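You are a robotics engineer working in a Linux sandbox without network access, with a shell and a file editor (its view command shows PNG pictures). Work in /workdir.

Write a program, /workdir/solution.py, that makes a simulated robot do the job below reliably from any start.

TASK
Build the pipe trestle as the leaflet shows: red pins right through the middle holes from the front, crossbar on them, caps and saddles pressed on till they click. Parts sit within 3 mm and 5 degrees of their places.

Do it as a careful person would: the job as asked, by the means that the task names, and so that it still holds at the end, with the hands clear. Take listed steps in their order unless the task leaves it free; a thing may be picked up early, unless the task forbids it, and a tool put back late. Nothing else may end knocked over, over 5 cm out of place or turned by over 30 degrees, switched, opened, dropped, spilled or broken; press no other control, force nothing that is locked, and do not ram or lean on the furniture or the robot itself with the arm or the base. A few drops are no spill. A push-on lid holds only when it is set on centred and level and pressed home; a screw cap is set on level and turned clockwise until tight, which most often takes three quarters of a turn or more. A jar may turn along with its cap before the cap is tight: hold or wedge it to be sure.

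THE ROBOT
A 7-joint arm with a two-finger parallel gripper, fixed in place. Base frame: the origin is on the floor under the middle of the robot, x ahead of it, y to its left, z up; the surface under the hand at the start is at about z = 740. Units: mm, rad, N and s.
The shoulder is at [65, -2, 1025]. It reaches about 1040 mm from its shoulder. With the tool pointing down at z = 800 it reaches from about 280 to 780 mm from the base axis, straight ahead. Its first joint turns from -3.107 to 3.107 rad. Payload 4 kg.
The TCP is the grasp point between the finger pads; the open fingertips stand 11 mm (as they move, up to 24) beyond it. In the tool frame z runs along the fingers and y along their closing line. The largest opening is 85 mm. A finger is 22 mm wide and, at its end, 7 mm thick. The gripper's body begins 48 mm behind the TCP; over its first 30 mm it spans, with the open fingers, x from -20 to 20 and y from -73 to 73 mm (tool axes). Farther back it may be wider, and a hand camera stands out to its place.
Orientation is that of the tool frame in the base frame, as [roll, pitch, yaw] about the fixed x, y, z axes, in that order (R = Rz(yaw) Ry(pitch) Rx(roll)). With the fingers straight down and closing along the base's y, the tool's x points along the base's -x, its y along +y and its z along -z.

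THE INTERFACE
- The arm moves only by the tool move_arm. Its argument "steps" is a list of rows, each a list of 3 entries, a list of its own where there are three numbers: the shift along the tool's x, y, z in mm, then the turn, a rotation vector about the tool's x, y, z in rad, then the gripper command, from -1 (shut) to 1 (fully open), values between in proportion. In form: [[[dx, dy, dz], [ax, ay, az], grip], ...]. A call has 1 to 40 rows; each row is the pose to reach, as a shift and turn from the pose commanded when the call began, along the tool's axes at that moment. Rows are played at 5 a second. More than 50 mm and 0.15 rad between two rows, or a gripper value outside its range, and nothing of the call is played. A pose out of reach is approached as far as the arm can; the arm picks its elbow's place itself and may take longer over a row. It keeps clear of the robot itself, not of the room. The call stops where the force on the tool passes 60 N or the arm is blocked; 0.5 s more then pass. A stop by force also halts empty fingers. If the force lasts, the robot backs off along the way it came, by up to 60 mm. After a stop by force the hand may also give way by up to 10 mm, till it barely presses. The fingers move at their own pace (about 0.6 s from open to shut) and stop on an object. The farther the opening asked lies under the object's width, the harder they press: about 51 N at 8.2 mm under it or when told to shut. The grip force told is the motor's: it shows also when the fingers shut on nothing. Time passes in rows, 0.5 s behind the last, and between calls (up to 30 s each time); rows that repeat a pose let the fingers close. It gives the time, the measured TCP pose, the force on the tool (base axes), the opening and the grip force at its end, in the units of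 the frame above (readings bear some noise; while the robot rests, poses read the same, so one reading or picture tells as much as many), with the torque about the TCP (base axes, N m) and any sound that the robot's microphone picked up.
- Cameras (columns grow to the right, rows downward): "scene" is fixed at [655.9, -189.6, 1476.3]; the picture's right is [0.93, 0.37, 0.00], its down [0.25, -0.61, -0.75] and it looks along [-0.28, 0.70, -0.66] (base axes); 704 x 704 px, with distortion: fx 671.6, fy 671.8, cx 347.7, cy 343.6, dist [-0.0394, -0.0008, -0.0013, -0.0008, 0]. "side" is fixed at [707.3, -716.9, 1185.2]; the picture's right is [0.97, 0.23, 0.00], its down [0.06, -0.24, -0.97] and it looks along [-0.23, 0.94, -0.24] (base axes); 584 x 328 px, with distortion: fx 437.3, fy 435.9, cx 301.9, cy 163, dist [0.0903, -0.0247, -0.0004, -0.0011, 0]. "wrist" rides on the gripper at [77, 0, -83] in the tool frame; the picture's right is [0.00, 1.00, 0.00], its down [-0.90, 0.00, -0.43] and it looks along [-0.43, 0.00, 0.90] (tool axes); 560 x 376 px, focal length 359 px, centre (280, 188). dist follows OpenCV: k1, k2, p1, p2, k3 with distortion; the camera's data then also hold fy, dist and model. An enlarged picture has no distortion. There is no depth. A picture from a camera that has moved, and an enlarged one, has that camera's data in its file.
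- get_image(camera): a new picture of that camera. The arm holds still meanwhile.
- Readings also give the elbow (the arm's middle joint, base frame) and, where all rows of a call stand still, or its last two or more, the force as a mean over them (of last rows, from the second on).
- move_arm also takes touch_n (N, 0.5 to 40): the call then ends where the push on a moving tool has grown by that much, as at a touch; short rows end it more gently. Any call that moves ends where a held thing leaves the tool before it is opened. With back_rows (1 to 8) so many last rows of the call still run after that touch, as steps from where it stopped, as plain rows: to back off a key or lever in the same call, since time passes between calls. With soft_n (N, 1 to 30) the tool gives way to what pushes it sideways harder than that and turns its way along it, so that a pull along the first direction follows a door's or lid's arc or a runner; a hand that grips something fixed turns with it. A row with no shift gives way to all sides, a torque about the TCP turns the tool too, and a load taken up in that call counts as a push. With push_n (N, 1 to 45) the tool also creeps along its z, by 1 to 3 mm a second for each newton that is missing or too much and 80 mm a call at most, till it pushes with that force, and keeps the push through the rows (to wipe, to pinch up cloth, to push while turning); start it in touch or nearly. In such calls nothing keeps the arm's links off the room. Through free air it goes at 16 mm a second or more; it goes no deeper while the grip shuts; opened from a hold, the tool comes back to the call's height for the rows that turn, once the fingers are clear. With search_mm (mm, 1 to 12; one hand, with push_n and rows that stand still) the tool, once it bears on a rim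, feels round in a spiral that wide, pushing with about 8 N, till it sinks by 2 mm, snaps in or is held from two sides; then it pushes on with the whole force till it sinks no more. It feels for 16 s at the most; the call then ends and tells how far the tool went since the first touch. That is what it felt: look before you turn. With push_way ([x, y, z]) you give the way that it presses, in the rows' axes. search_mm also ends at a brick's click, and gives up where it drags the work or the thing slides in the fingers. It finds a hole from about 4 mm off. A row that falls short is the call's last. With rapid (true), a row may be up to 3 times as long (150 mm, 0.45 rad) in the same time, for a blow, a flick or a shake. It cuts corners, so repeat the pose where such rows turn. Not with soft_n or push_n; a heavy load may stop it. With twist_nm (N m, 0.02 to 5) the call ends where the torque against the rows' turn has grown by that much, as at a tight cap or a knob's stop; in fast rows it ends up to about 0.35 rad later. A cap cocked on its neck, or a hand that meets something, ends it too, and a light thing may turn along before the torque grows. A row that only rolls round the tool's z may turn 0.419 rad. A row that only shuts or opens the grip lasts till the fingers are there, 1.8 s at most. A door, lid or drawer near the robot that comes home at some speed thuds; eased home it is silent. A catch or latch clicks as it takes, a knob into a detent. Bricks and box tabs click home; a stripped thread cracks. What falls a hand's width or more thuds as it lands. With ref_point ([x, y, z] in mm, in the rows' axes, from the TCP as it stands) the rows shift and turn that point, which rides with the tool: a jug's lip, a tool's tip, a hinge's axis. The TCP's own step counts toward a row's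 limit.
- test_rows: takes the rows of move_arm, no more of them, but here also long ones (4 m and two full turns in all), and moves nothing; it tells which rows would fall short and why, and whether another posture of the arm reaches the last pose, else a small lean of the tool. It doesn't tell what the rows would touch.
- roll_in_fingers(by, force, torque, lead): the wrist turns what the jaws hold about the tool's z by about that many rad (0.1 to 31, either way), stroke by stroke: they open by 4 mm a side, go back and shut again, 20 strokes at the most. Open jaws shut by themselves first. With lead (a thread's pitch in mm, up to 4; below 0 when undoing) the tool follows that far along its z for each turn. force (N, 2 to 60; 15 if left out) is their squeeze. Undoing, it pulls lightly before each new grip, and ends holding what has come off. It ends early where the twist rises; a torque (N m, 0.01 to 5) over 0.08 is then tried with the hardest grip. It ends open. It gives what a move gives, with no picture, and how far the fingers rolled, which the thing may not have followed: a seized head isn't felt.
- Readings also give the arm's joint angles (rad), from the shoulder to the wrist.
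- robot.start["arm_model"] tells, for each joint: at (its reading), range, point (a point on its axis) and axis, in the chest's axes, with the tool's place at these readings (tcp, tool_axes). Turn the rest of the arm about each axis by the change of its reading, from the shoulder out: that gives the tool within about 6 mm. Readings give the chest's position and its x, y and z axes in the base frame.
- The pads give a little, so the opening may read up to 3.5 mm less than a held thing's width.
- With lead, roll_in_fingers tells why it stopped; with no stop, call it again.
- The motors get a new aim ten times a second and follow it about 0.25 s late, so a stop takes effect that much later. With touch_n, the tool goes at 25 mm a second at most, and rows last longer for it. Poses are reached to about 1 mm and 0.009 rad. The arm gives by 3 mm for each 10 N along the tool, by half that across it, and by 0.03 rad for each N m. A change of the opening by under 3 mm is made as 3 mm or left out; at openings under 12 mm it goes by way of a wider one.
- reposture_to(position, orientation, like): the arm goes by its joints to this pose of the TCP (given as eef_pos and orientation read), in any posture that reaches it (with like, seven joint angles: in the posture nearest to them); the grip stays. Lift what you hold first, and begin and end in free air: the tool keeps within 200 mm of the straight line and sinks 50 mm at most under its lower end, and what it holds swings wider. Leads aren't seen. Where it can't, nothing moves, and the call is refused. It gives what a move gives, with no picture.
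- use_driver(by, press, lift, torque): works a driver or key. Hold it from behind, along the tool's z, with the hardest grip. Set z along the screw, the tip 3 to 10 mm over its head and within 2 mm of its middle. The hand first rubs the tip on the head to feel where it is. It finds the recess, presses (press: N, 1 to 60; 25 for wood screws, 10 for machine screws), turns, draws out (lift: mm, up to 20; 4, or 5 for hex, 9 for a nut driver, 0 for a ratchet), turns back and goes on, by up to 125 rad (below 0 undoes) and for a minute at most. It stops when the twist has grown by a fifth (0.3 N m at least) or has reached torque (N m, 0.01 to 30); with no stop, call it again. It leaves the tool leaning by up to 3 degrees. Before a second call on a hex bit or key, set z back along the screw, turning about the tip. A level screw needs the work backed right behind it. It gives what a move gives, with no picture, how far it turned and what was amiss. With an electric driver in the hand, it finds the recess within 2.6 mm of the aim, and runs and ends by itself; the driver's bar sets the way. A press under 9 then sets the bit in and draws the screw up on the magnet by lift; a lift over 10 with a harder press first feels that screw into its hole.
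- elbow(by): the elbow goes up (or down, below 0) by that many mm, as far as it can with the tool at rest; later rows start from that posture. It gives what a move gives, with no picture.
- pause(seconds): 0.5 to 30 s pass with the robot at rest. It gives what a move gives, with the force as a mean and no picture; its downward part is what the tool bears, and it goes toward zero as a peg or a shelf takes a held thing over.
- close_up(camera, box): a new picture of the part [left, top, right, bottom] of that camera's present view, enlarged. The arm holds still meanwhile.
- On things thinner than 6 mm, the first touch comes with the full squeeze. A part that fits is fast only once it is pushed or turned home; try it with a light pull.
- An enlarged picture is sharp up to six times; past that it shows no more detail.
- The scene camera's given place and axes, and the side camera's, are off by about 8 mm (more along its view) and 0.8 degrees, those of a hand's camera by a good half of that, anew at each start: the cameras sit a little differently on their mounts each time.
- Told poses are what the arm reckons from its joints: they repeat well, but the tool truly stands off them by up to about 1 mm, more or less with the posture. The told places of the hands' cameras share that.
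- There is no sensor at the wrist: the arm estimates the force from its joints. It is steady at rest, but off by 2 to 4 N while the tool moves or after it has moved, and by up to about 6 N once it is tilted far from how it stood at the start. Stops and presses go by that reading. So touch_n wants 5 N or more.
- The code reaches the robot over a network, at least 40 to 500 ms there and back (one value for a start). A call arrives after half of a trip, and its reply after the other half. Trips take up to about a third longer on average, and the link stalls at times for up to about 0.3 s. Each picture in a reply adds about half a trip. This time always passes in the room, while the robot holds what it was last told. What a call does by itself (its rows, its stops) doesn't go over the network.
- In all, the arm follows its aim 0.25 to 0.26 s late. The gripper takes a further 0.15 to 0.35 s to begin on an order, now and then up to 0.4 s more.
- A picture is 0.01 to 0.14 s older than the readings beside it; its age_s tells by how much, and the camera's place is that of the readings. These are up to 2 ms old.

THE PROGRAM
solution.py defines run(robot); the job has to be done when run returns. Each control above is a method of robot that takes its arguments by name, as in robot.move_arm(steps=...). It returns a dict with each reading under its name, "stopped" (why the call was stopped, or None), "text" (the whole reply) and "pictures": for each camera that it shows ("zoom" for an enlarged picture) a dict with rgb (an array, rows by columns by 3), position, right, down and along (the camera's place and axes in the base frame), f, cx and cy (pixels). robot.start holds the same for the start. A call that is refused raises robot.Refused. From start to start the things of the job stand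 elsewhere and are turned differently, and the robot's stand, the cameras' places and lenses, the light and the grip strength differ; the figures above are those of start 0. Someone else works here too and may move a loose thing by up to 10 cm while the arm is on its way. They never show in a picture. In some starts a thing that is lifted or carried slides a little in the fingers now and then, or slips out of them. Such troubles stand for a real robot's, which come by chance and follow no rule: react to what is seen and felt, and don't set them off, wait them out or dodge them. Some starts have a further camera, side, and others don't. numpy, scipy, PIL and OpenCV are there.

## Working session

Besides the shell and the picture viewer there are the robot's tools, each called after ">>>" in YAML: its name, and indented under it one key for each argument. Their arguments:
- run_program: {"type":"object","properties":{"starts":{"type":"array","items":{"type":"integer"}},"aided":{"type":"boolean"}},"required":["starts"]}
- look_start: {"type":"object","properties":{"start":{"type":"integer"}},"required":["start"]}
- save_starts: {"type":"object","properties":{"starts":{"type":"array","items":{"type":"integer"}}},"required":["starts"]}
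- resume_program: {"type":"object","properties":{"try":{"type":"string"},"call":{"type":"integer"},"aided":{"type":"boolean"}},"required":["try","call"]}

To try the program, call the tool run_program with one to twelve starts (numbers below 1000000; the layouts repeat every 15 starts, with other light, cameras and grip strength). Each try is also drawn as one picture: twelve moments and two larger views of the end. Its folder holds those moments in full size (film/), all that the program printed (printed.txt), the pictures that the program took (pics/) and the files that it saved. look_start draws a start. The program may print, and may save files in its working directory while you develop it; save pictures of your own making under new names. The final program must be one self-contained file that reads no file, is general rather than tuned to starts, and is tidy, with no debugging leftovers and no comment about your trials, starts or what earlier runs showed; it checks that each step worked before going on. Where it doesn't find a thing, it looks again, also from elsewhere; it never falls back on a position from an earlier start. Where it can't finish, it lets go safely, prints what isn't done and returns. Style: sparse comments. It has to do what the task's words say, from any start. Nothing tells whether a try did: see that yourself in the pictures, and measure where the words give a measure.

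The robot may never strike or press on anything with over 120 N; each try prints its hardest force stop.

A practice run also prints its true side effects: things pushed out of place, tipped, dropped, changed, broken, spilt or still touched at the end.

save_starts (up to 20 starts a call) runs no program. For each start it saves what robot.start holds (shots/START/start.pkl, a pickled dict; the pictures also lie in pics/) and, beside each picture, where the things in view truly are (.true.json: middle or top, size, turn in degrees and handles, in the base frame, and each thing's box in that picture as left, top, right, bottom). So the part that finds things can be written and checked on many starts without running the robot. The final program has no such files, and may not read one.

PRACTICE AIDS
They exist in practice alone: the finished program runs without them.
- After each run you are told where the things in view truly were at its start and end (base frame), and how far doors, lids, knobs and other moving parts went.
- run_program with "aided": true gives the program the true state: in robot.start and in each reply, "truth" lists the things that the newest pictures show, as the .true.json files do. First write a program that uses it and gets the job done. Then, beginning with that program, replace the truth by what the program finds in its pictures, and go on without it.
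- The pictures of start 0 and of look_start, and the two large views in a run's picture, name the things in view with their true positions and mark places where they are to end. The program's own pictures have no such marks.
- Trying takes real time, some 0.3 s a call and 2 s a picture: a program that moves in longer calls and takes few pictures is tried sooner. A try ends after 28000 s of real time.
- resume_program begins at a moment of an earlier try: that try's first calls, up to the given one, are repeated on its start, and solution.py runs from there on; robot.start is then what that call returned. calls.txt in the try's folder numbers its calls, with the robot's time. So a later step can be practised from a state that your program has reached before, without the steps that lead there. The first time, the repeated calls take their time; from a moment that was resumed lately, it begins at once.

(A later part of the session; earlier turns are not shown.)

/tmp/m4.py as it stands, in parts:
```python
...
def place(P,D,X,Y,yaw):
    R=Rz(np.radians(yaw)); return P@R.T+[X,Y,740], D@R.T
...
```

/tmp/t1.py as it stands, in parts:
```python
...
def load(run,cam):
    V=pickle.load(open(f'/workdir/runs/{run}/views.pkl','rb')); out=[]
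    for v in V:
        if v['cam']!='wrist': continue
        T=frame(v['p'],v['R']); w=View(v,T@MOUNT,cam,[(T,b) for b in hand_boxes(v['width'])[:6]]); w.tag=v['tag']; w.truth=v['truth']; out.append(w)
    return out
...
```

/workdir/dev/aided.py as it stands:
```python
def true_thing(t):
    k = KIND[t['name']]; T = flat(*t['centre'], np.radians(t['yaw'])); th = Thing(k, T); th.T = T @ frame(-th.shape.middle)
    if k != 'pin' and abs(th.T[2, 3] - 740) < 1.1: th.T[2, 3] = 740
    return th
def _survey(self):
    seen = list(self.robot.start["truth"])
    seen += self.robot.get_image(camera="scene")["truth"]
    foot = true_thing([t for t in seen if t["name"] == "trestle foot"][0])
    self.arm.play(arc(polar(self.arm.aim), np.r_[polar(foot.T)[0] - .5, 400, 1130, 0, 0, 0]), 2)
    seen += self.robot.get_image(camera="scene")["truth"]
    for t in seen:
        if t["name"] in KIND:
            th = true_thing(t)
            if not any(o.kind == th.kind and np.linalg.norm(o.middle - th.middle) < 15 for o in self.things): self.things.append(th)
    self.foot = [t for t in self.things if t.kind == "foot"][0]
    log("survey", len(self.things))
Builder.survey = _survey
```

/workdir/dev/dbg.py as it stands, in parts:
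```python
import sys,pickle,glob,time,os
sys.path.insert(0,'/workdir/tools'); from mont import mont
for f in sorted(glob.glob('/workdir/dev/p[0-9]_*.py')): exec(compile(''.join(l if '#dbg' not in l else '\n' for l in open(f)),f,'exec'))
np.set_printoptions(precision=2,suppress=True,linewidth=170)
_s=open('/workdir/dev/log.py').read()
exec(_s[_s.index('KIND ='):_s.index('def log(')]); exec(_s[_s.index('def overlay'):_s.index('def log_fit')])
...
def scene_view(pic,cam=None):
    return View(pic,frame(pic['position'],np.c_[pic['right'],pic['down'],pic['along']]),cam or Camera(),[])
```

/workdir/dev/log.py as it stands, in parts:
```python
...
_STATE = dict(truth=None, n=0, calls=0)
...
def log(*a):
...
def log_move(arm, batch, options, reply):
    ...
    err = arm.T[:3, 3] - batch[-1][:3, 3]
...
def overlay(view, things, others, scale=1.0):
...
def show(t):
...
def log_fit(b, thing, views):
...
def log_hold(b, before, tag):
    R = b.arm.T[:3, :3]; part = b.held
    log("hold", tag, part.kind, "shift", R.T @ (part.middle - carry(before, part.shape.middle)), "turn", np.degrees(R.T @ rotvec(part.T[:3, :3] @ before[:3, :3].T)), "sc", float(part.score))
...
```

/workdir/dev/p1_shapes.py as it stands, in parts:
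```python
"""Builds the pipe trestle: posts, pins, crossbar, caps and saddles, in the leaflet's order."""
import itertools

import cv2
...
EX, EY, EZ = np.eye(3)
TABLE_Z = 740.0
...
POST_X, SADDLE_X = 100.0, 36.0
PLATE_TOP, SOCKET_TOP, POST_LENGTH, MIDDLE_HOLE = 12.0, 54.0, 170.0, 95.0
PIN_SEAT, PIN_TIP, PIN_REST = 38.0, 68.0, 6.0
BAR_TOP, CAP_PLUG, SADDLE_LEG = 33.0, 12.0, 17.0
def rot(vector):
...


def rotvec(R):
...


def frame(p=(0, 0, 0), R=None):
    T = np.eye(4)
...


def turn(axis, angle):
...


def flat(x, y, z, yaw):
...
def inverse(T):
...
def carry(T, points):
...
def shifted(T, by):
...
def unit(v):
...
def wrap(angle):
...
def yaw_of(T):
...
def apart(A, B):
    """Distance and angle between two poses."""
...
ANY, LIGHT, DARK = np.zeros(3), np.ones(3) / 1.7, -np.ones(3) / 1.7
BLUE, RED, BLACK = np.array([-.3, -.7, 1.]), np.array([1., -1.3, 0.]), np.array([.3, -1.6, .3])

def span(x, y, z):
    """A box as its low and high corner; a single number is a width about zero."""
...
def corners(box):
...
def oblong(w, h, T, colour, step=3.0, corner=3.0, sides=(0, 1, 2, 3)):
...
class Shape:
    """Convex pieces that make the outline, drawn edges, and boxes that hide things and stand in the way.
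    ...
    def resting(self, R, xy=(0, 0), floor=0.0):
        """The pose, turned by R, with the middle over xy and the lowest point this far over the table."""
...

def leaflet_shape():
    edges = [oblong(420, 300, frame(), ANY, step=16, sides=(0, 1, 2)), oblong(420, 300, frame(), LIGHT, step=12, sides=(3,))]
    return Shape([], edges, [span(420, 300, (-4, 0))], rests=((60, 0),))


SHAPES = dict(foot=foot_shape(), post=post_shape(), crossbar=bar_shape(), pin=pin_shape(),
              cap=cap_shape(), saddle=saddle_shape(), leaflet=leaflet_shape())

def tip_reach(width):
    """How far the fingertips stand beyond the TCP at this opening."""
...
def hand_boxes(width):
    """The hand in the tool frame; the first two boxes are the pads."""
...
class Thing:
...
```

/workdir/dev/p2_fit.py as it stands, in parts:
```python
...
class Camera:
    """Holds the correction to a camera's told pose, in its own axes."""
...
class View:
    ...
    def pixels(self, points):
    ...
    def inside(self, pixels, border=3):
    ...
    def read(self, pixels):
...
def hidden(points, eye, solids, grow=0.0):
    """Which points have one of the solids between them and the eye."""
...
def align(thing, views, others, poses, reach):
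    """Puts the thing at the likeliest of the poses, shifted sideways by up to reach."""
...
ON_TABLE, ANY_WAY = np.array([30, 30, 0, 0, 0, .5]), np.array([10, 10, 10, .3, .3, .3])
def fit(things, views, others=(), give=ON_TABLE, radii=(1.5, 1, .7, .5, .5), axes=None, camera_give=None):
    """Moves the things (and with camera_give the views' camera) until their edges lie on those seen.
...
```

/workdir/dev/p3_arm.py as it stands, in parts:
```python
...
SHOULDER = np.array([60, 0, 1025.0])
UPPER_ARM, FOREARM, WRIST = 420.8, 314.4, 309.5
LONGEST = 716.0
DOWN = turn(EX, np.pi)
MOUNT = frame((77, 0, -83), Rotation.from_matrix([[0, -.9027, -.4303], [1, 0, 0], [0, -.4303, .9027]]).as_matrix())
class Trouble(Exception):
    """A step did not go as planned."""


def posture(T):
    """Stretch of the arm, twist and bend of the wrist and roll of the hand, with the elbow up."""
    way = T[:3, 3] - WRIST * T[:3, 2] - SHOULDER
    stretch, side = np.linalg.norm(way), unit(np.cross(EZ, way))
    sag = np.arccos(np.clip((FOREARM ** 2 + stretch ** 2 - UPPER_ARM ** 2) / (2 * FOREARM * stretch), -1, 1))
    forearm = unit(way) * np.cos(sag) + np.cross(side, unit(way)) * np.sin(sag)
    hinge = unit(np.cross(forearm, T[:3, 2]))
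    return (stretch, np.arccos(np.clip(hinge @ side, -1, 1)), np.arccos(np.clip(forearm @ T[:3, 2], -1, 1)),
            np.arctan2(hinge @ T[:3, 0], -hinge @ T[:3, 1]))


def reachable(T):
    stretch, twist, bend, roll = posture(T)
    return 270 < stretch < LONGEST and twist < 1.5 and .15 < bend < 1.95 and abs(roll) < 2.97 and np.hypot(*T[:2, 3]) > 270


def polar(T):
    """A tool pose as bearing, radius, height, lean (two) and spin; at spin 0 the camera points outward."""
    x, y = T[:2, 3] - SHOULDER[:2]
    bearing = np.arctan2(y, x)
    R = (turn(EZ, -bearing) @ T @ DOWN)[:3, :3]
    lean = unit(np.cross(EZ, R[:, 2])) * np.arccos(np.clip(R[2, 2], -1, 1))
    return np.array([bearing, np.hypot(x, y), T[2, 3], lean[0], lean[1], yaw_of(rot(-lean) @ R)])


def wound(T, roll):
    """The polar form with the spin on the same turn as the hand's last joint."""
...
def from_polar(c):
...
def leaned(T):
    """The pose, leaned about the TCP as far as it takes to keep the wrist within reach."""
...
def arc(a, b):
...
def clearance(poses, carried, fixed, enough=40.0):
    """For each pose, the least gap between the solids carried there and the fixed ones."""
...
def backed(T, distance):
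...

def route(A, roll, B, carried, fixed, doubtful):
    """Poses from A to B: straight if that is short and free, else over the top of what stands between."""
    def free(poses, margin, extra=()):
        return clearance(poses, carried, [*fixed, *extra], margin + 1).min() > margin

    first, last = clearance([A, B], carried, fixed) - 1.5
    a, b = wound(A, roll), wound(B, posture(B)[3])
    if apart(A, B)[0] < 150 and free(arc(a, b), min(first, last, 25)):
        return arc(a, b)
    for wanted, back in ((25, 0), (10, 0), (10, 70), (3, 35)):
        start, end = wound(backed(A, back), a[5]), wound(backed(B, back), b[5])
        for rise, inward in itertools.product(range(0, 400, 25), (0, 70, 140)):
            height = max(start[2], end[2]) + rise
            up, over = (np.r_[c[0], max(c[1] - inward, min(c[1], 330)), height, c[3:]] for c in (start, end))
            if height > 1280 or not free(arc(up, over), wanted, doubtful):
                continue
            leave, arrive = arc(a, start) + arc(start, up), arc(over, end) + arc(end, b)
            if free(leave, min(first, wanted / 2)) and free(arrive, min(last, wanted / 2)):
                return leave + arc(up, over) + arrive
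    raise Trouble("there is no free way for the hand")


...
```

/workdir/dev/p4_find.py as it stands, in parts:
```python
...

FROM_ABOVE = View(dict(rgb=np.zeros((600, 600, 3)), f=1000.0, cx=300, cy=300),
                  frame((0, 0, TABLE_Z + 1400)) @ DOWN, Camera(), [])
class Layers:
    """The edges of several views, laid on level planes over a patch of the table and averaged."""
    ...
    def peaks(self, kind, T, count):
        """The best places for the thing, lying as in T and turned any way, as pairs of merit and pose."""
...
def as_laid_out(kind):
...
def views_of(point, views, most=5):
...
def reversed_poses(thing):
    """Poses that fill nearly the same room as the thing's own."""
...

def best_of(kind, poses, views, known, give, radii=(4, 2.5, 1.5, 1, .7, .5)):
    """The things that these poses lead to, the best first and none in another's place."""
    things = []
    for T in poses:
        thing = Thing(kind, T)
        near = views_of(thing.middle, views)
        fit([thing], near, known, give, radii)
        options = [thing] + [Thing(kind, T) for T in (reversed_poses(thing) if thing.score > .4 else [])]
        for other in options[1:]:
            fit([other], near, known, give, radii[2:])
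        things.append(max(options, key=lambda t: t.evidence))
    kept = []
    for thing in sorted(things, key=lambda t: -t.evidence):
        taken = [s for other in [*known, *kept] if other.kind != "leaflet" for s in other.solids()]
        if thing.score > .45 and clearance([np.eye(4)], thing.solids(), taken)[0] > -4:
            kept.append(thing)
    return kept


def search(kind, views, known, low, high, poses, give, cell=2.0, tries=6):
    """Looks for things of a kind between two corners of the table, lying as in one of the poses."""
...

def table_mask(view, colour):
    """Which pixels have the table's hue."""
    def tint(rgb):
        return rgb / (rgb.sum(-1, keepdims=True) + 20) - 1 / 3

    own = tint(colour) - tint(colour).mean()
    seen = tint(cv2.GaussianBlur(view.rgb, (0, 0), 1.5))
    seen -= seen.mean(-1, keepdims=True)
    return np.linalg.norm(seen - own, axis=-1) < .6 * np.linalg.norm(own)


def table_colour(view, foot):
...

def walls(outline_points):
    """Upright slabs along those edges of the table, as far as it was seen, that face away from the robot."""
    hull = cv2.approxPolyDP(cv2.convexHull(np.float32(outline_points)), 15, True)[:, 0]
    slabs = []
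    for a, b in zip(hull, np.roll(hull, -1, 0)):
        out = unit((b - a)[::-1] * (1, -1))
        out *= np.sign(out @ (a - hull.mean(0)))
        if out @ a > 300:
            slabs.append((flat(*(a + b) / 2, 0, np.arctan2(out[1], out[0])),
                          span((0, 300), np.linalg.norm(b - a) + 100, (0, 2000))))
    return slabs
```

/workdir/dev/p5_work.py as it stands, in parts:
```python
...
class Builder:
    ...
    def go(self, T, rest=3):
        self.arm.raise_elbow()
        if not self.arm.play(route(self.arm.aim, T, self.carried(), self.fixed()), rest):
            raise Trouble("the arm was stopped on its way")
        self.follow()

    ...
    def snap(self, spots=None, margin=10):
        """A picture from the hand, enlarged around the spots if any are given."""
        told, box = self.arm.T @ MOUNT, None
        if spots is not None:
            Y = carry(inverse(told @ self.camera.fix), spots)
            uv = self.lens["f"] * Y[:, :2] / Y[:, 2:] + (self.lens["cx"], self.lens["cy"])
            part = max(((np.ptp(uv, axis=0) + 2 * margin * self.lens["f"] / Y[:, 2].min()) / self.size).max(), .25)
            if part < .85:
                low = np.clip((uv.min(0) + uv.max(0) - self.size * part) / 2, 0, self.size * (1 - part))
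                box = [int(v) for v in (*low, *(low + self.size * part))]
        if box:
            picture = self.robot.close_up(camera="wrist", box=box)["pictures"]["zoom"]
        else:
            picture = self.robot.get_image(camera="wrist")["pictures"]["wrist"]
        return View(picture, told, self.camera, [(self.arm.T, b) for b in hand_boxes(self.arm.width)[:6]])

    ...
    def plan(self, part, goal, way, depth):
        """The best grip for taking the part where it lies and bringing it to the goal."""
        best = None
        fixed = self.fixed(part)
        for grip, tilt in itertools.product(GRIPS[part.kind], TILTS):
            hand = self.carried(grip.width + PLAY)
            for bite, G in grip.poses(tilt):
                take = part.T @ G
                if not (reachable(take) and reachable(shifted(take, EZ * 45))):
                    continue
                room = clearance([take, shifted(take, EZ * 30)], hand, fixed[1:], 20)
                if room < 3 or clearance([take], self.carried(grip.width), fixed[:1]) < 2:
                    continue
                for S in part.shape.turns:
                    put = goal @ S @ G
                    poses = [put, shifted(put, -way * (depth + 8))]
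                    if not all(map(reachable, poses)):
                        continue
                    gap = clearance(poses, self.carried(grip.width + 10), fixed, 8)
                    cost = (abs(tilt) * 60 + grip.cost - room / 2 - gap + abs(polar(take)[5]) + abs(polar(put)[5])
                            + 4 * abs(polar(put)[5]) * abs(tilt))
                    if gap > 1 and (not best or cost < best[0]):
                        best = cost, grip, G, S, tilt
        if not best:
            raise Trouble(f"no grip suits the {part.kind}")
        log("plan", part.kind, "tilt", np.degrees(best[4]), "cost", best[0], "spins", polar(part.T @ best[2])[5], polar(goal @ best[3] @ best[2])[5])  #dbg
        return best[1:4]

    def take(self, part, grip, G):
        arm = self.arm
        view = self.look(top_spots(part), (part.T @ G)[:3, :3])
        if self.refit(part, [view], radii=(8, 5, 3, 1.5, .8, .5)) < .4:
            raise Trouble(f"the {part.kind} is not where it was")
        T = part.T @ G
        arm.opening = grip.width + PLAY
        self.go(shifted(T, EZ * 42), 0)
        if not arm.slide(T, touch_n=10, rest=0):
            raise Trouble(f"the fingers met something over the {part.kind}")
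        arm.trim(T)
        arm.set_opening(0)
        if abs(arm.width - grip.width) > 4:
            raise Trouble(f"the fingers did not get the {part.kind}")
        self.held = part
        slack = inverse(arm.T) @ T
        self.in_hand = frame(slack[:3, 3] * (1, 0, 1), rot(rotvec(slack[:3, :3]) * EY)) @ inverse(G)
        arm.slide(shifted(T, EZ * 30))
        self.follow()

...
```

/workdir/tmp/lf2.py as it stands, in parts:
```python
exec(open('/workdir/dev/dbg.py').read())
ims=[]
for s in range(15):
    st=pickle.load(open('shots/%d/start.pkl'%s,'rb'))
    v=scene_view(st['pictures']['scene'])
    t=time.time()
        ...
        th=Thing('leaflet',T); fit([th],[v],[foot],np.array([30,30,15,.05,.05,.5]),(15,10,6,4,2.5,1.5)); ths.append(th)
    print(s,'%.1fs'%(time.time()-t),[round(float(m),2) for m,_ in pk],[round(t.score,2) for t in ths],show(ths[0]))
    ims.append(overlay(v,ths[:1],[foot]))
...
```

```bash
cd /workdir && python3 - <<'E'
s=open('dev/p1_shapes.py').read()
a=s.index('def leaflet_shape'); b=s.index('SHAPES = dict')
s=s[:a]+'''def leaflet_shape():
    edges = [oblong(420, 300, frame(), ANY, step=24, sides=(0, 1, 2)),
             oblong(420, 150, frame((0, -75, 0)), PALE, step=10, sides=(0, 2, 3))]
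    return Shape([], edges, [span(420, 300, (-4, 0))], rests=((60, 0),))


'''+s[b:]
s=s.replace("BLUE, RED, BLACK = np.array([-.3, -.7, 1.]), np.array([1., -1.3, 0.]), np.array([.3, -1.6, .3])","BLUE, RED, BLACK, PALE = np.array([(-.3, -.7, 1), (1, -1.3, 0), (.3, -1.6, .3), (.5, -1, .5)])")
open('dev/p1_shapes.py','w').write(s)
E
sed -i 's/round(t.score,2)/round(float(t.score),2)/' tmp/lf2.py; python3 tmp/lf2.py
```

```text
0 1.0s [0.28, 0.26, 0.24, 0.23] [0.56, 0.32, 0.3, 0.56] leaflet (633.0 703.9 870.7) yaw -50.5 tilt 61.0 sc 0.56 ev 12
1 1.1s [0.22, 0.18, 0.18, 0.18] [0.32, 0.33, 0.31, 0.28] leaflet (532.3 743.9 869.8) yaw -28.6 tilt 58.9 sc 0.32 ev -15
2 1.0s [0.29, 0.24, 0.23, 0.22] [0.37, 0.47, 0.46, 0.24] leaflet (770.0 509.3 869.9) yaw -37.6 tilt 59.8 sc 0.37 ev -8
3 1.0s [0.32, 0.25, 0.23, 0.22] [0.28, 0.27, 0.24, 0.25] leaflet (803.4 14.6 863.4) yaw -79.1 tilt 57.3 sc 0.28 ev -17
4 1.0s [0.28, 0.23, 0.21, 0.2] [0.4, 0.29, 0.21, 0.0] leaflet (627.2 498.0 867.6) yaw -47.3 tilt 59.9 sc 0.40 ev -6
5 1.0s [0.35, 0.3, 0.26, 0.23] [0.54, 0.31, 0.54, 0.3] leaflet (781.5 521.9 874.5) yaw -40.9 tilt 60.1 sc 0.54 ev 9
6 1.0s [0.26, 0.26, 0.22, 0.2] [0.53, 0.35, 0.45, 0.19] leaflet (709.2 539.4 876.2) yaw -42.9 tilt 59.9 sc 0.53 ev 8
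7 1.0s [0.32, 0.26, 0.21, 0.21] [0.38, 0.28, 0.18, 0.37] leaflet (773.1 -69.8 868.1) yaw -92.7 tilt 58.6 sc 0.38 ev -7
8 1.0s [0.22, 0.22, 0.21, 0.21] [0.36, 0.33, 0.4, 0.56] leaflet (640.3 551.8 891.2) yaw -59.7 tilt 61.6 sc 0.36 ev -10
9 1.0s [0.27, 0.25, 0.25, 0.25] [0.35, 0.49, 0.27, 0.0] leaflet (535.2 611.1 869.0) yaw -40.8 tilt 58.7 sc 0.35 ev -11
10 1.1s [0.27, 0.25, 0.21, 0.2] [0.4, 0.42, 0.29, 0.24] leaflet (716.7 -76.6 869.6) yaw -95.8 tilt 58.4 sc 0.40 ev -5
11 1.0s [0.31, 0.27, 0.25, 0.25] [0.39, 0.46, 0.28, 0.27] leaflet (642.1 500.3 872.5) yaw -43.0 tilt 59.8 sc 0.39 ev -7
12 1.1s [0.26, 0.25, 0.22, 0.22] [0.39, 0.31, 0.25, 0.26] leaflet (644.4 595.1 870.5) yaw -49.6 tilt 60.4 sc 0.39 ev -7
13 1.1s [0.29, 0.28, 0.26, 0.25] [0.17, 0.3, 0.38, 0.3] leaflet (444.1 204.7 864.8) yaw 130.9 tilt 59.4 sc 0.17 ev -31
14 1.1s [0.2, 0.19, 0.18, 0.18] [0.38, 0.35, 0.14, 0.17] leaflet (789.9 -28.6 877.1) yaw -105.1 tilt 58.7 sc 0.38 ev -8
```

```bash
cd /workdir && python3 - <<'E'
s=open('dev/p1_shapes.py').read()
s=s.replace("oblong(420, 150, frame((0, -75, 0)), PALE, step=10","oblong(420, 150, frame((0, -75, 0)), LIGHT, step=10")
s=s.replace("BLUE, RED, BLACK, PALE = np.array([(-.3, -.7, 1), (1, -1.3, 0), (.3, -1.6, .3), (.5, -1, .5)])","BLUE, RED, BLACK = np.array([(-.3, -.7, 1), (1, -1.3, 0), (.3, -1.6, .3)])")
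open('dev/p1_shapes.py','w').write(s)
E
python3 tmp/lf2.py | cut -c1-150
cat > tmp/lf3.py <<'E'
exec(open('/workdir/dev/dbg.py').read())
import copy
ims=[]
for s in range(15):
    st=pickle.load(open('shots/%d/start.pkl'%s,'rb'))
    v=scene_view(st['pictures']['scene'])
    t=time.time()
    foot=search('foot',[v],[],(0,-600),(850,800),as_laid_out('foot'),np.array([30,30,15,0,0,.5]),3.0,4)[0]
    m=table_mask(v,table_colour(v,foot))
    p=copy.copy(v); p.rgb=np.repeat(np.float32(~m)[...,None]*120,3,2); p.smooth=cv2.GaussianBlur(p.rgb,(0,0),.7)
    layers=Layers([v,p],[],(200,-600),(1100,1000),5.0,330)
    pk=layers.peaks('leaflet',as_laid_out('leaflet')[0],4)
    ths=[]
    for m,T in pk:
        th=Thing('leaflet',T); fit([th],[v,p],[foot],np.array([30,30,15,.02,.02,.5]),(15,10,6,4,2.5,1.5)); ths.append(th)
    print(s,'%.1fs'%(time.time()-t),[round(float(m),2) for m,_ in pk],[round(float(t.evidence)) for t in ths],show(ths[0]))
E
python3 tmp/lf3.py | cut -c1-150
```

```text
0 1.1s [0.43, 0.39, 0.35, 0.32] [0.87, 0.81, 0.76, 0.58] leaflet (633.2 704.5 871.0) yaw -50.4 tilt 60.8 sc 0.87 ev 46
1 1.1s [0.46, 0.37, 0.36, 0.31] [0.91, 0.91, 0.85, 0.63] leaflet (535.6 727.5 880.3) yaw -30.1 tilt 60.2 sc 0.91 ev 51
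2 1.0s [0.42, 0.35, 0.33, 0.33] [0.93, 0.94, 0.75, 0.58] leaflet (761.2 523.8 865.5) yaw -38.8 tilt 59.6 sc 0.93 ev 49
3 1.1s [0.48, 0.4, 0.34, 0.33] [0.75, 0.91, 0.57, 0.61] leaflet (794.4 2.6 869.7) yaw -79.6 tilt 63.2 sc 0.75 ev 31
4 1.1s [0.48, 0.35, 0.34, 0.32] [0.9, 0.71, 0.62, 0.64] leaflet (626.2 493.3 871.4) yaw -47.6 tilt 59.9 sc 0.90 ev 51
5 1.2s [0.53, 0.38, 0.34, 0.3] [0.83, 0.88, 0.57, 0.47] leaflet (784.9 513.9 878.1) yaw -39.3 tilt 61.3 sc 0.83 ev 39
6 1.1s [0.41, 0.36, 0.34, 0.29] [0.9, 0.7, 0.9, 0.84] leaflet (709.3 541.1 875.7) yaw -42.8 tilt 59.8 sc 0.90 ev 47
7 1.1s [0.46, 0.36, 0.33, 0.32] [0.76, 0.93, 0.63, 0.0] leaflet (762.8 -80.9 875.0) yaw -92.9 tilt 60.1 sc 0.76 ev 33
8 1.1s [0.37, 0.36, 0.35, 0.31] [0.65, 0.77, 0.8, 0.54] leaflet (642.8 531.1 869.2) yaw -59.4 tilt 59.1 sc 0.65 ev 22
9 1.2s [0.38, 0.37, 0.35, 0.33] [0.67, 0.83, 0.49, 0.78] leaflet (521.0 628.2 867.7) yaw -44.9 tilt 57.8 sc 0.67 ev 25
10 1.1s [0.39, 0.39, 0.35, 0.32] [0.9, 0.83, 0.62, 0.83] leaflet (718.7 -69.6 875.1) yaw -98.3 tilt 58.7 sc 0.90 ev 51
11 1.1s [0.42, 0.38, 0.35, 0.34] [0.9, 0.81, 0.0, 0.74] leaflet (635.2 502.6 878.3) yaw -46.0 tilt 59.1 sc 0.90 ev 51
12 1.1s [0.46, 0.37, 0.36, 0.33] [0.91, 0.93, 0.76, 0.6] leaflet (644.0 587.4 877.1) yaw -49.8 tilt 59.8 sc 0.91 ev 52
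13 1.1s [0.43, 0.37, 0.33, 0.33] [0.92, 0.6, 0.53, 0.6] leaflet (596.3 538.9 882.9) yaw -41.9 tilt 59.3 sc 0.92 ev 52
14 1.1s [0.34, 0.33, 0.32, 0.3] [0.6, 0.65, 0.52, 0.78] leaflet (795.1 -26.9 875.0) yaw -104.6 tilt 58.7 sc 0.60 ev 17
0 1.2s [0.45, 0.4, 0.4, 0.34] [64, 64, 44, 44] leaflet (633.2 703.7 871.4) yaw -50.4 tilt 60.8 sc 0.74 ev 64
1 1.2s [0.48, 0.44, 0.38, 0.33] [48, 45, 22, 47] leaflet (535.7 726.9 880.6) yaw -30.1 tilt 60.2 sc 0.66 ev 48
2 1.1s [0.45, 0.39, 0.39, 0.34] [18, 6, 39, -13] leaflet (761.1 523.8 865.5) yaw -38.8 tilt 59.6 sc 0.54 ev 18
3 1.2s [0.55, 0.42, 0.36, 0.35] [8, 44, 1, 20] leaflet (790.9 1.3 880.4) yaw -80.7 tilt 60.4 sc 0.49 ev 8
4 1.4s [0.53, 0.41, 0.35, 0.35] [73, 45, 73, 7] leaflet (626.1 493.0 871.6) yaw -47.6 tilt 59.8 sc 0.77 ev 73
5 1.2s [0.57, 0.46, 0.36, 0.32] [55, 59, 56, 0] leaflet (785.6 510.3 880.3) yaw -38.9 tilt 61.6 sc 0.71 ev 55
6 1.1s [0.44, 0.4, 0.39, 0.32] [46, 43, 41, 25] leaflet (709.3 540.4 876.1) yaw -42.8 tilt 59.7 sc 0.67 ev 46
7 1.1s [0.49, 0.41, 0.35, 0.33] [54, 71, 7, 0] leaflet (761.7 -82.1 876.3) yaw -92.8 tilt 60.0 sc 0.71 ev 54
8 1.1s [0.41, 0.41, 0.39, 0.37] [59, 59, 50, 60] leaflet (654.2 529.0 922.0) yaw -59.3 tilt 60.2 sc 0.71 ev 59
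9 1.1s [0.41, 0.4, 0.39, 0.36] [47, 14, 46, 0] leaflet (529.4 609.1 879.7) yaw -43.9 tilt 58.7 sc 0.66 ev 47
10 1.2s [0.44, 0.39, 0.36, 0.32] [61, 61, 69, -1] leaflet (709.5 -84.1 883.8) yaw -97.0 tilt 59.7 sc 0.72 ev 61
11 1.1s [0.46, 0.42, 0.38, 0.36] [69, 58, 50, 6] leaflet (634.9 501.3 879.6) yaw -46.1 tilt 59.1 sc 0.75 ev 69
12 1.1s [0.49, 0.43, 0.4, 0.35] [68, 70, 63, 48] leaflet (643.6 589.9 873.9) yaw -49.7 tilt 59.9 sc 0.75 ev 68
13 1.1s [0.47, 0.44, 0.39, 0.37] [46, 63, -36, -43] leaflet (590.5 554.4 871.8) yaw -42.9 tilt 58.3 sc 0.66 ev 46
14 1.2s [0.35, 0.34, 0.32, 0.31] [18, 33, 2, 1] leaflet (773.6 -28.5 887.2) yaw -108.9 tilt 59.7 sc 0.53 ev 18
```

```bash
cd /workdir && python3 - <<'E'
s=open('dev/p1_shapes.py').read()
a=s.index('def leaflet_shape'); b=s.index('SHAPES = dict')
s=s[:a]+'''def leaflet_shape():
    edges = [oblong(420, 300, frame(), ANY, step=16, sides=(0, 1, 2)), oblong(420, 300, frame(), LIGHT, step=12, sides=(3,))]
    return Shape([], edges, [span(420, 300, (-4, 0))], rests=((60, 0),))


'''+s[b:]
open('dev/p1_shapes.py','w').write(s)
E
grep -n -B3 -A2 "left pin" runs/009_start8/log.txt | cut -c1-260; echo; grep -E "left |pressed" runs/008_start3/log.txt runs/009_start7/log.txt | cut -c1-150; echo; grep -B1 -E "left " runs/009_start7/log.txt | grep mv | cut -c1-250
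```

```text
80-[76] hold firm pin shift [-0.36 -0.01  0.  ] turn [0.   0.   0.09] sc 0.73
81-[77]   mv t=140 4 [352.9 197.4 865.3] err [-0.3  0.4  0.1] [-2.  1. -3.] F [-0.  0.  2.] w 17.70 j3,7 -0.17 0.98   
82-[78]   mv t=144 19 [348.3 247.2 865.3] err [ 0.4 -2.6  0.1] [-7.  3. -5.] F [-0. -5.  3.] w 17.70 j3,7 -0.18 0.85 {'touch_n': 8}  
83:[78] left pin [ 0.03 -1.27 -0.07] force [-0.3 -5.4  2.8]
84-[79]   mv t=146 3 [348.4 247.2 865.2] err [ 0.5 -2.6 -0. ] [-7.  3. -5.] F [-0.  0.  2.] w 30.40 j3,7 -0.18 0.85   
85-[80]   mv t=148 4 [347.8 250.6 905.8] err [-0.1  0.8  0.6] [ 2.  1. -5.] F [1. 0. 0.] w 30.40 j3,7 -0.20 0.86   
--
103-[93] hold firm pin shift [-0.16 -0.05 -0.  ] turn [-0.    0.   -0.03] sc 0.79
104-[94]   mv t=170 4 [556.6 217.9 865.1] err [ 0.3  0.2 -0. ] [-4. -2. -2.] F [-0.  0.  1.] w 17.70 j3,7 -0.13 1.18   
105-[95]   mv t=173 19 [555.3 230.9 865.5] err [  4.3 -39.6   0.4] [-9. -4. -7.] F [1. 2. 0.] w 17.70 j3,7 -0.12 1.15 {'touch_n': 8} stopped in row 8: the force on the tool changed by as much as was asked; the commanded pose now lies on the row's line, as far 
106:[95] left pin [-4.02 35.74 -0.36] force [0.7 1.7 0.2]
107-[96]   mv t=174 3 [555.3 230.6 865.5] err [ 0.  -0.3  0. ] [11.  6. -0.] F [1. 2. 0.] w 30.40 j3,7 -0.13 1.16   
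108-[97]   mv t=176 4 [555.8 230.3 905.5] err [ 0.5 -0.6  0. ] [12.  5. -0.] F [-0.  1.  0.] w 30.40 j3,7 -0.14 1.16   

runs/008_start3/log.txt:[39] left post [-0.31 -0.42  0.18] force [-0.1 -1.8 -0.2]
runs/008_start3/log.txt:[56] left post [ 0.09 -0.49  0.58] force [ 0.3 -2.3  0.1]
runs/008_start3/log.txt:[74] left pin [-1.36 -0.12  0.03] force [-4.4 -2.3  3.2]
runs/008_start3/log.txt:[95] left pin [-1.39  0.55  0.25] force [-1.4 -2.   2.2]
runs/008_start3/log.txt:[119] left crossbar [-0.92 -0.22  0.1 ] force [-2.3 -2.5  4.6]
runs/008_start3/log.txt:[140] left cap [-0.78 -0.45 -1.2 ] force [-1.7 -0.8  8.4]
runs/008_start3/log.txt:[141] pressed 15 [-0.68 -0.35  0.1 ] force [-1.5 -3.4 13.9]
runs/008_start3/log.txt:[142] pressed 30 [-1.48 -0.8   0.  ] force [-5.4 -4.6 30.2]
runs/008_start3/log.txt:[143] pressed 45 [-2.45 -2.01  6.5 ] force [-8.3 -7.4 41.5]
runs/008_start3/log.txt:[166] left cap [-0.03  0.39 -1.5 ] force [-0.9 -2.5  4. ]
runs/008_start3/log.txt:[167] pressed 15 [-0.63  0.11 -1.3 ] force [-1.7 -2.9 13.9]
runs/008_start3/log.txt:[168] pressed 30 [-1.17  0.48 -0.2 ] force [-6.3 -2.7 29.7]
runs/008_start3/log.txt:[169] pressed 45 [-2.75  0.56  3.5 ] force [-8.1 -2.4 41. ]
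runs/008_start3/log.txt:[192] left saddle [-0.56 -0.26 -3.21] force [ 1.3 -2.9  2.3]
runs/008_start3/log.txt:[193] pressed 15 [-0.71 -1.17 -2.41] force [-2.2 -3.8 14.2]
runs/008_start3/log.txt:[194] pressed 30 [-0.7  -0.89 -1.11] force [-8.3 -7.8 29.7]
runs/008_start3/log.txt:[195] pressed 45 [-1.64 -2.46 11.09] force [-8.4 -4.4 37.3]
runs/008_start3/log.txt:[220] left saddle [-0.49 -0.03 -3.42] force [ 0.9 -1.7  1.3]
runs/008_start3/log.txt:[221] pressed 15 [-0.59 -0.22 -2.51] force [-2.5 -2.7 14.7]
runs/008_start3/log.txt:[222] pressed 30 [-0.67 -0.21 -1.22] force [-6.2 -3.6 29.4]
runs/008_start3/log.txt:[223] pressed 45 [-1.31 -1.79 11.28] force [-7.1 -3.8 34.3]
runs/009_start7/log.txt:[38] left post [-0.96  0.23 -0.45] force [-1.   1.4 -3.1]
runs/009_start7/log.txt:[57] left post [-0.78  0.26 -0.55] force [-1.6  2.3 -2.7]
runs/009_start7/log.txt:[79] left pin [ 1.84 -0.12 -0.18] force [ 3.5 -0.7 -1.6]
runs/009_start7/log.txt:[102] left pin [ 1.8  -0.66 -0.57] force [ 3.9  0.7 -2.9]
runs/009_start7/log.txt:[125] left crossbar [-0.84  0.28  0.2 ] force [0.7 1.7 2.7]
runs/009_start7/log.txt:[144] left cap [-0.48 -0.27 -1.  ] force [0.  1.3 0.4]
runs/009_start7/log.txt:[145] pressed 15 [-1.43  0.22 -0.8 ] force [-2.7  1.2 14.2]
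runs/009_start7/log.txt:[146] pressed 30 [-1.41  0.27  0.2 ] force [-5.4  1.5 30.9]
runs/009_start7/log.txt:[165] left cap [-0.69 -0.24 -1.2 ] force [-0.2  1.5  1.9]
runs/009_start7/log.txt:[166] pressed 15 [-1.36 -0.13 -1.2 ] force [-2.7  0.1 15.8]
runs/009_start7/log.txt:[167] pressed 30 [-1.35  0.09 -0.2 ] force [-5.9 -0.8 30.6]
runs/009_start7/log.txt:[188] left saddle [-0.6  -0.57 -4.08] force [-0.2  1.1  0.9]
runs/009_start7/log.txt:[189] pressed 15 [-1.09 -0.87 -3.69] force [-2.5  0.8 14.4]
runs/009_start7/log.txt:[190] pressed 30 [-1.93 -1.09 -3.5 ] force [-6.6 -1.1 29.5]
runs/009_start7/log.txt:[191] pressed 45 [-1.53 -0.79 -2.7 ] force [-11.   -3.1  45. ]
runs/009_start7/log.txt:[214] left saddle [-0.55 -0.31 -3.81] force [-0.1  2.   0.5]
runs/009_start7/log.txt:[215] pressed 15 [-1.05 -0.45 -3.51] force [-2.7  2.3 15.2]
runs/009_start7/log.txt:[216] pressed 30 [-1.7  -0.36 -2.62] force [-6.4  0.7 30.5]

[38]   mv t=75 18 [508.8   5.4 910.6] err [ 0.9 -0.3  4.5] [ 1. -0.  3.] F [-1.  1. -3.] w 30.00 j3,7 0.10 -0.37 {'touch_n': 8} stopped in row 18: the force on the tool changed by as much as was asked; the commanded pose now lies on the row's line, a
[57]   mv t=107 18 [587.9 188.6 910.9] err [0.7 0.4 4.6] [-4. -0.  2.] F [-2.  2. -3.] w 30.00 j3,7 0.09 -0.71 {'touch_n': 8} stopped in row 18: the force on the tool changed by as much as was asked; the commanded pose now lies on the row's line, as 
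[79]   mv t=149 19 [545.9 -11.8 864.8] err [ 1.7 -1.5  0.2] [-0. -4. -7.] F [ 4. -1. -2.] w 17.60 j3,7 -0.24 -0.54 {'touch_n': 8}  
[102]   mv t=191 19 [624.4 172.8 865.7] err [ 1.8 -0.9  0.6] [-2. -4. -0.] F [ 4.  1. -3.] w 17.60 j3,7 -0.30 2.27 {'touch_n': 8}  
[125]   mv t=234 6 [548.3  97.8 882.1] err [ 0.8 -0.3  3.8] [ 1. -2. -3.] F [1. 2. 3.] w 30.00 j3,7 -0.01 0.96 {'touch_n': 8}  
[144]   mv t=270 8 [508.2   5.6 943. ] err [0.5 0.2 5. ] [ 1. -1. -2.] F [0. 1. 0.] w 34.00 j3,7 0.24 -0.31 {'touch_n': 8} stopped in row 8: the force on the tool changed by as much as was asked; the commanded pose now lies on the row's line, as far 
[165]   mv t=307 8 [588.4 188.9 941.9] err [0.6 0.3 5.2] [-1. -3.  4.] F [-0.  2.  2.] w 34.00 j3,7 0.38 -0.57 {'touch_n': 8} stopped in row 8: the force on the tool changed by as much as was asked; the commanded pose now lies on the row's line, as f
[188]   mv t=346 10 [561.5 131.7 899.7] err [0.6 0.5 8.1] [ 2. -1. -5.] F [-0.  1.  1.] w 36.90 j3,7 -0.37 0.68 {'touch_n': 8} stopped in row 9: the force on the tool changed by as much as was asked; the commanded pose now lies on the row's line, as 
[214]   mv t=393 10 [532.5  65.6 899.3] err [0.3 0.3 7.8] [-0. -7. -2.] F [-0.  2.  0.] w 36.90 j3,7 -0.32 0.82 {'touch_n': 8} stopped in row 9: the force on the tool changed by as much as was asked; the commanded pose now lies on the row's line, as 
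```

```bash
cd /workdir && grep -h -E "left the tool|thud" runs/010_*/log.txt | cut -c1-330; cat dev/sliptest.py | head -50
```

```text
[53]   mv t=95 19 [558.  360.8 990.4] err [168.9  53.8   0.4] [   3.   -3. -129.] F [ 2.  0. -1.] w 14.80 j3,7 -0.17 0.39  stopped in row 9: the held thing left the tool; the commanded pose is now the measured one heard: thud | stopped in row 9: the held thing left the tool; the commanded pose is now the measured one
[125]   mv t=229 22 [661.3 314.9 991.1] err [272.2   7.9   1.1] [  34.  -44. -264.] F [ 0. -0. -2.] w 0.00 j3,7 -0.07 1.55  stopped in row 8: the held thing left the tool; the commanded pose is now the measured one heard: thud | stopped in row 8: the held thing left the tool; the commanded pose is now the measured one
[70]   mv t=149 17 [ 388.7   -7.9 1100.4] err [-110.1 -107.6    0.4] [  -4.    1. -251.] F [0. 1. 0.] w 0.00 j3,7 0.15 -0.27  stopped in row 7: the held thing left the tool; the commanded pose is now the measured one heard: thud | stopped in row 7: the held thing left the tool; the commanded pose is now the measured one
[120]   mv t=239 22 [ 471.5 -336.8  909.3] err [ -39.1 -400.5  -80.7] [  -1.    4. -822.] F [-0.  2. -2.] w 0.00 j3,7 0.06 0.58  stopped in row 5: the held thing left the tool; the commanded pose is now the measured one stopped in row 5: the held thing left the tool; the commanded pose is now the measured one
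[138]   mv t=272 18 [ 514.7  271.1 1099.6] err [ 10.5 -24.6 170.4] [ -5.  -4. -50.] F [ 1.  1. -0.] w 0.00 j3,7 -0.25 0.35  stopped in row 9: the held thing left the tool; the commanded pose is now the measured one heard: thud | stopped in row 9: the held thing left the tool; the commanded pose is now the measured one
def _build(self):
    self.survey(); self.calibrate(); arm = self.arm; saved = []
    order = ["pin", "cap", "post", "crossbar", "saddle", "pin", "cap", "post"]
    for kind in order:
        try:
            part = min((t for t in self.things if t.kind == kind and not t.placed), key=lambda t: np.linalg.norm(t.middle - self.foot.middle))
            part.placed = True
            grip, G, S = self.plan(part, part.T, -EZ, 10)
            self.take(part, grip, G)
            home = shifted(arm.aim, -EZ * 30)
            log("!! took", kind)
            def rec():
                self.follow()
                view = self.snap(carry(part.T, part.shape.corners), 8)
                tr = [t for t in _STATE["truth"] if KIND.get(t["name"]) == kind]
                t = min(tr, key=lambda t: np.linalg.norm(part.middle - t["centre"])) if tr else None
                if t: log("!!   ", (arm.T[:3, :3].T @ (t["centre"] - part.middle)).round(0), t.get("size"), "w", arm.width)
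                saved.append(dict(kind=kind, rgb=view.rgb.astype(np.uint8), f=view.f, cx=view.centre[0] + .5, cy=view.centre[1] + .5, T=arm.T, fix=self.camera.fix, in_hand=self.in_hand, width=arm.width, truth=t))
            rec()
            c = polar(arm.aim); b = polar(self.foot.T)[0]
            for k, (db, r) in enumerate(((0, 450), (-.5, 450), (0, 500))):
                self.go(from_polar((b + db, r, 1100 if kind == "post" else 990, 0, 0, c[5])))
                rec()
            self.go(shifted(home, EZ * 30)); arm.slide(home, 5, touch_n=8); self.release(grip)
        except Trouble as e:
            log("!! trouble", kind, e, arm.text.splitlines()[0][:80], arm.width)
            if self.held: self.things.remove(self.held)
            self.held = None; arm.set_opening(60); arm.slide(leaned(shifted(arm.aim, EZ * 40)))
    pickle.dump(saved, open("held.pkl", "wb"))
Builder.build = _build
```

```bash
cd /workdir && cp dev/p5_work.py tmp/p5_old.py && python3 - <<'E'
s=open('dev/p3_arm.py').read()
a=s.index('def posture(T)'); b=s.index('def polar(T)')
s=s[:a]+'''def posture(T):
    """Stretch of the arm, twist and bend of the wrist and roll of the hand, with the elbow up."""
    def dot(a, b):
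        return np.clip((a * b).sum(-1), -1, 1)

    x, y, z, at = np.moveaxis(np.asarray(T)[..., :3, :], -1, 0)
    way = at - WRIST * z - SHOULDER
    stretch, side = np.linalg.norm(way, axis=-1), unit(np.cross(EZ, way))
    sag = np.arccos(np.clip((FOREARM ** 2 + stretch ** 2 - UPPER_ARM ** 2) / (2 * FOREARM * stretch), -1, 1))[..., None]
    forearm = unit(way) * np.cos(sag) + np.cross(side, unit(way)) * np.sin(sag)
    hinge = unit(np.cross(forearm, z))
    return stretch, np.arccos(dot(hinge, side)), np.arccos(dot(forearm, z)), np.arctan2(dot(hinge, x), -dot(hinge, y))


def reachable(T, slack=0.0):
    stretch, twist, bend, roll = posture(T)
    return ((stretch > 270 - 200 * slack) & (stretch < LONGEST + 50 * slack) & (twist < 1.4 + 2 * slack)
            & (bend > .3 - slack) & (bend < 1.95 + slack) & (np.abs(roll) < 2.97 + slack))


'''+s[b:]
a=s.index('def route(')
s=s[:a]+'''def route(A, roll, B, carried, fixed):
    """Poses from A to B: straight if that is short and free, else over the top of what stands between."""
    def free(poses, margin):
        return clearance(poses, carried, fixed, margin + 1).min() > margin

    def crest(c, height, inward, lean):
        return np.r_[c[0], max(c[1] - inward, min(c[1], 330)), height, c[3:5] * lean, c[5]]

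    first, last = clearance([A, B], carried, fixed) - 1.5
    a, b = wound(A, roll), wound(B, posture(B)[3])
    if apart(A, B)[0] < 150 and free(arc(a, b), min(first, last, 25)) and reachable(arc(a, b), .1).all():
        return arc(a, b)
    for wanted, back, slack in ((25, 0, .1), (12, 60, .1), (4, 30, .1), (12, 0, 9), (4, 30, 9)):
        start, end = wound(backed(A, back), a[5]), wound(backed(B, back), b[5])
        for rise, inward, lean in itertools.product(range(0, 400, 25), (0, 70, 140), (1, .4)):
            height = max(start[2], end[2]) + rise
            up, over = crest(start, height, inward, lean), crest(end, height, inward, lean)
            across = arc(up, over)
            if height > 1280 or not free(across, wanted):
                continue
            leave, arrive = arc(start, up), arc(over, end)
            if back:
                leave, arrive = arc(a, start) + leave, arrive + arc(end, b)
            if (free(leave, min(first, wanted / 2)) and free(arrive, min(last, wanted / 2))
                    and reachable(leave + across + arrive, slack).all()):
                return leave + across + arrive
    raise Trouble("there is no free way for the hand")


def hand(width):
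    return [(frame(), box) for box in hand_boxes(width)]


class Arm:
    def __init__(self, robot):
        self.robot = robot
        self.opening, self.clicks = 85.0, 0
        self.held, self.in_hand, self.held_width = None, None, 0.0
        self.read(robot.start)
        self.aim = self.T

    def read(self, reply):
        self.T = frame(reply["eef_pos"], Rotation.from_euler("xyz", reply["orientation"]).as_matrix())
        self.width, self.joints = reply["gripper_width"], reply["joint angles"]
        self.clicks += any(line.startswith("heard") and ("snap" in line or "click" in line)
                           for line in reply["text"].splitlines())
        self.force = np.array(reply["contact_force"], float)  #dbg
        if self.held:
            self.held.T = self.T @ self.in_hand

    def solids(self):
        width = self.width if self.held else max(self.width, self.opening)
        return hand(width) + ([(self.in_hand, box) for box in self.held.shape.boxes] if self.held else [])

    def play(self, poses, rest=0, **options):
        """Goes through the poses and tells whether the last one was reached."""
        poses = list(poses) + list(poses[-1:]) * rest
        grip = float(np.clip(self.opening / 42.5 - 1, -1, 1))
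        while poses:
            count = 22 if len(poses) > 25 else len(poses)
            batch, poses = poses[:count], poses[count:]
            steps = [inverse(self.aim) @ T for T in batch]
            rows = [[T[:3, 3].tolist(), rotvec(T[:3, :3]).tolist(), grip] for T in steps]
            try:
                reply = self.robot.move_arm(steps=rows, **options)
            except self.robot.Refused as refusal:
                raise Trouble(f"a move was refused: {refusal}") from None
            self.read(reply)
            log_move(self, batch, options, reply)  #dbg
            distance, angle = apart(self.T, batch[-1])
            short = reply["stopped"] or "out of reach" in reply["text"] or "push_n" in options
            self.aim = self.T if short else batch[-1]
            if self.held and ("left the tool" in reply["text"] or self.width < self.held_width - 6):
                part, self.held = self.held, None
                raise Lost(part, "slipped out of the fingers")
            if short or (rest and not poses and (distance > 15 or angle > .1)):
                return False
        return True

    def slide(self, T, step=15.0, rest=1, **options):
        return self.play(line(self.aim, T, step), rest, **options)

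    def set_opening(self, opening):
        self.opening = opening
        self.play([self.aim], 2)

    def press(self, way, force):
        self.play([self.aim], 5, push_n=force, push_way=(way @ self.aim[:3, :3]).tolist())

    def trim(self, T, point=(0, 0, 0)):
        """Corrects the aim until this point of the tool reads where the pose T has it."""
        if not self.slide(T, rest=3):
            raise Trouble("the hand did not get to its place")
        for _ in range(3):
            spin = rotvec(T[:3, :3] @ self.T[:3, :3].T)
            spin *= np.abs(spin) > .005
            at = carry(self.T, point)
            shift = carry(T, point) - at
            if np.abs(shift).max() < .6 and not spin.any():
                break
            self.play([frame(at + shift, rot(spin)) @ shifted(self.aim, -at)], 3)
            self.aim = T

    def raise_elbow(self):
        if abs(self.joints[2]) > .45:
            with contextlib.suppress(self.robot.Refused):
                self.read(self.robot.elbow(by=200))
'''
s=s.replace('''    """A step did not go as planned."""
''','''    """A step did not go as planned."""


class Lost(Trouble):
    """A thing is not where it was thought to be."""

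    def __init__(self, thing, how):
        super().__init__(f"the {thing.kind} {how}")
        self.thing = thing
''')
open('dev/p3_arm.py','w').write(s)
s=open('dev/p1_shapes.py').read()
s=s.replace("import itertools\n","import contextlib\nimport itertools\n")
open('dev/p1_shapes.py','w').write(s)

s=open('dev/p4_find.py').read()
a=s.index('def best_of('); b=s.index('def table_mask')
s=s[:a]+'''def settle(kind, T, views, known, give):
    """The thing that this rough pose leads to."""
    thing = Thing(kind, T)
    near, radii = views_of(thing.middle, views), (4, 2.5, 1.5, 1, .7, .5)
    fit([thing], near, known, give, radii)
    options = [thing] + [Thing(kind, T) for T in (reversed_poses(thing) if thing.score > .4 else [])]
    for other in options[1:]:
        fit([other], near, known, give, radii[2:])
    return max(options, key=lambda t: t.evidence)


def distinct(things, known):
    """The likely ones among the things, the best first and none in another's place."""
    kept = []
    for thing in sorted(things, key=lambda t: -t.evidence):
        taken = [s for other in [*known, *kept] for s in other.solids()]
        if thing.score > LIKELY and clearance([frame()], thing.solids(), taken)[0] > -4:
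            kept.append(thing)
    return kept


def search(kind, views, known, area, poses, give, cell=2.0, tries=6):
    """Looks for things of a kind between two corners of the table, lying as in one of the poses."""
    masks = [s for other in known for s in other.solids()[other.kind == "foot":]]
    layers = Layers(views, masks, *area, cell, 1.2 * SHAPES[kind].radius + 10)
    peaks = [peak for T in poses for peak in layers.peaks(kind, T, max(2, tries // len(poses)))]
    peaks.sort(key=lambda peak: -peak[0])
    things = [settle(kind, T, views, known, give) for _, T in peaks[:tries]]
    log_search(kind, peaks, things)  #dbg
    return distinct(things, known)


def around(point, reach):
    return point[:2] - reach, point[:2] + reach


'''+s[b:]
a=s.index('def table_mask'); b=s.index('def walls(')
s=s[:a]+'''TABLE_AREA = np.array([(-50, -650), (1050, 1000)])
GRID = np.array([(x, y, TABLE_Z) for x in range(*TABLE_AREA[:, 0], 10) for y in range(*TABLE_AREA[:, 1], 10)])


def table_colour(views, foot):
    angles = np.linspace(0, 2 * np.pi, 60)
    ring = carry(foot.T, np.c_[190 * np.cos(angles), 100 * np.sin(angles), 0 * angles])
    return np.median(np.vstack([v.read(v.pixels(ring)[None])[0][v.inside(v.pixels(ring))] for v in views]), axis=0)


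def bare_table(views, foot):
    """Which points of the grid show the table's own hue in one of the views."""
    def hue(rgb):
        return (rgb - rgb.mean(-1, keepdims=True)) / (rgb.sum(-1, keepdims=True) + 20)

    own, bare = hue(table_colour(views, foot)), np.zeros(len(GRID), bool)
    for view in views:
        mask = np.linalg.norm(hue(cv2.GaussianBlur(view.rgb, (0, 0), 1.5)) - own, axis=-1) < .6 * np.linalg.norm(own)
        mask = cv2.morphologyEx(np.uint8(mask), cv2.MORPH_OPEN, np.ones((5, 5), np.uint8))
        uv = view.pixels(GRID)
        shown = view.inside(uv)
        bare[shown] |= mask[uv[shown, 1].astype(int), uv[shown, 0].astype(int)] > 0
    return bare


'''+s[b:]
s=s.replace('''def walls(outline_points):''','''def walls(bare):''').replace("np.float32(outline_points)","np.float32(GRID[bare, :2])")
s=s.replace('''FROM_ABOVE = View(''','''LIKELY, SURE = .45, .65
FROM_ABOVE = View(''')
open('dev/p4_find.py','w').write(s)
E
cat > dev/p5_grips.py <<'E'


# ---------------------------------------------------------------- grips and places

PLAY, HOVER = 16.0, 70.0


class Grip:
    """Tool poses in a part's frame: the fingers close along one of its axes and reach past a point by bite."""

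    def __init__(self, kind, point, axis, width, bite, cost=0.0):
        self.point, self.width, self.cost = np.array(point, float), width, cost
        across = frame(point) @ (turn(EZ, np.pi / 2), frame(), turn(EX, np.pi / 2))[axis]
        poses = []
        for flip, tilt in itertools.product((0, np.pi), np.radians(np.arange(-180, 180, 7.5))):
            askew = abs(wrap(4 * tilt)) / 4
            depth = (bite - 11 * np.sin(askew)) / np.cos(askew) - tip_reach(width)
            poses.append(across @ turn(EZ, flip) @ DOWN @ turn(EY, tilt) @ frame((0, 0, depth)))
        self.poses = np.array(poses)[clearance(poses, hand(width + 4), Thing(kind, frame()).solids()) > 1.5]


class Kind:
    """How a kind of part is held, goes in and is pushed home.

    It goes in along way, from depth before its seat, with the point lead first. variants are the poses, each with
    a cost, in which it may be left at its seat, and nudges are changes of aim to try where it does not go in.
    """

    def __init__(self, name, count, grips, pushes, depth, clicks=False, way=-EZ, lead=(0, 0, 0), standoff=30.0,
                 variants=None, nudges=None):
        self.count, self.depth, self.clicks, self.way, self.lead, self.standoff = count, depth, clicks, way, lead, standoff
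        self.grips, self.pushes = ([Grip(name, *g) for g in given] for given in (grips, pushes))
        self.variants = variants or [(S, 0) for S in SHAPES[name].turns]
        self.nudges = nudges or [frame((x, y, 0)) for x, y in ((0, 0), (0, 0), (1.5, 0), (-1.5, 0), (0, 1.5), (0, -1.5))]


KIT = dict(
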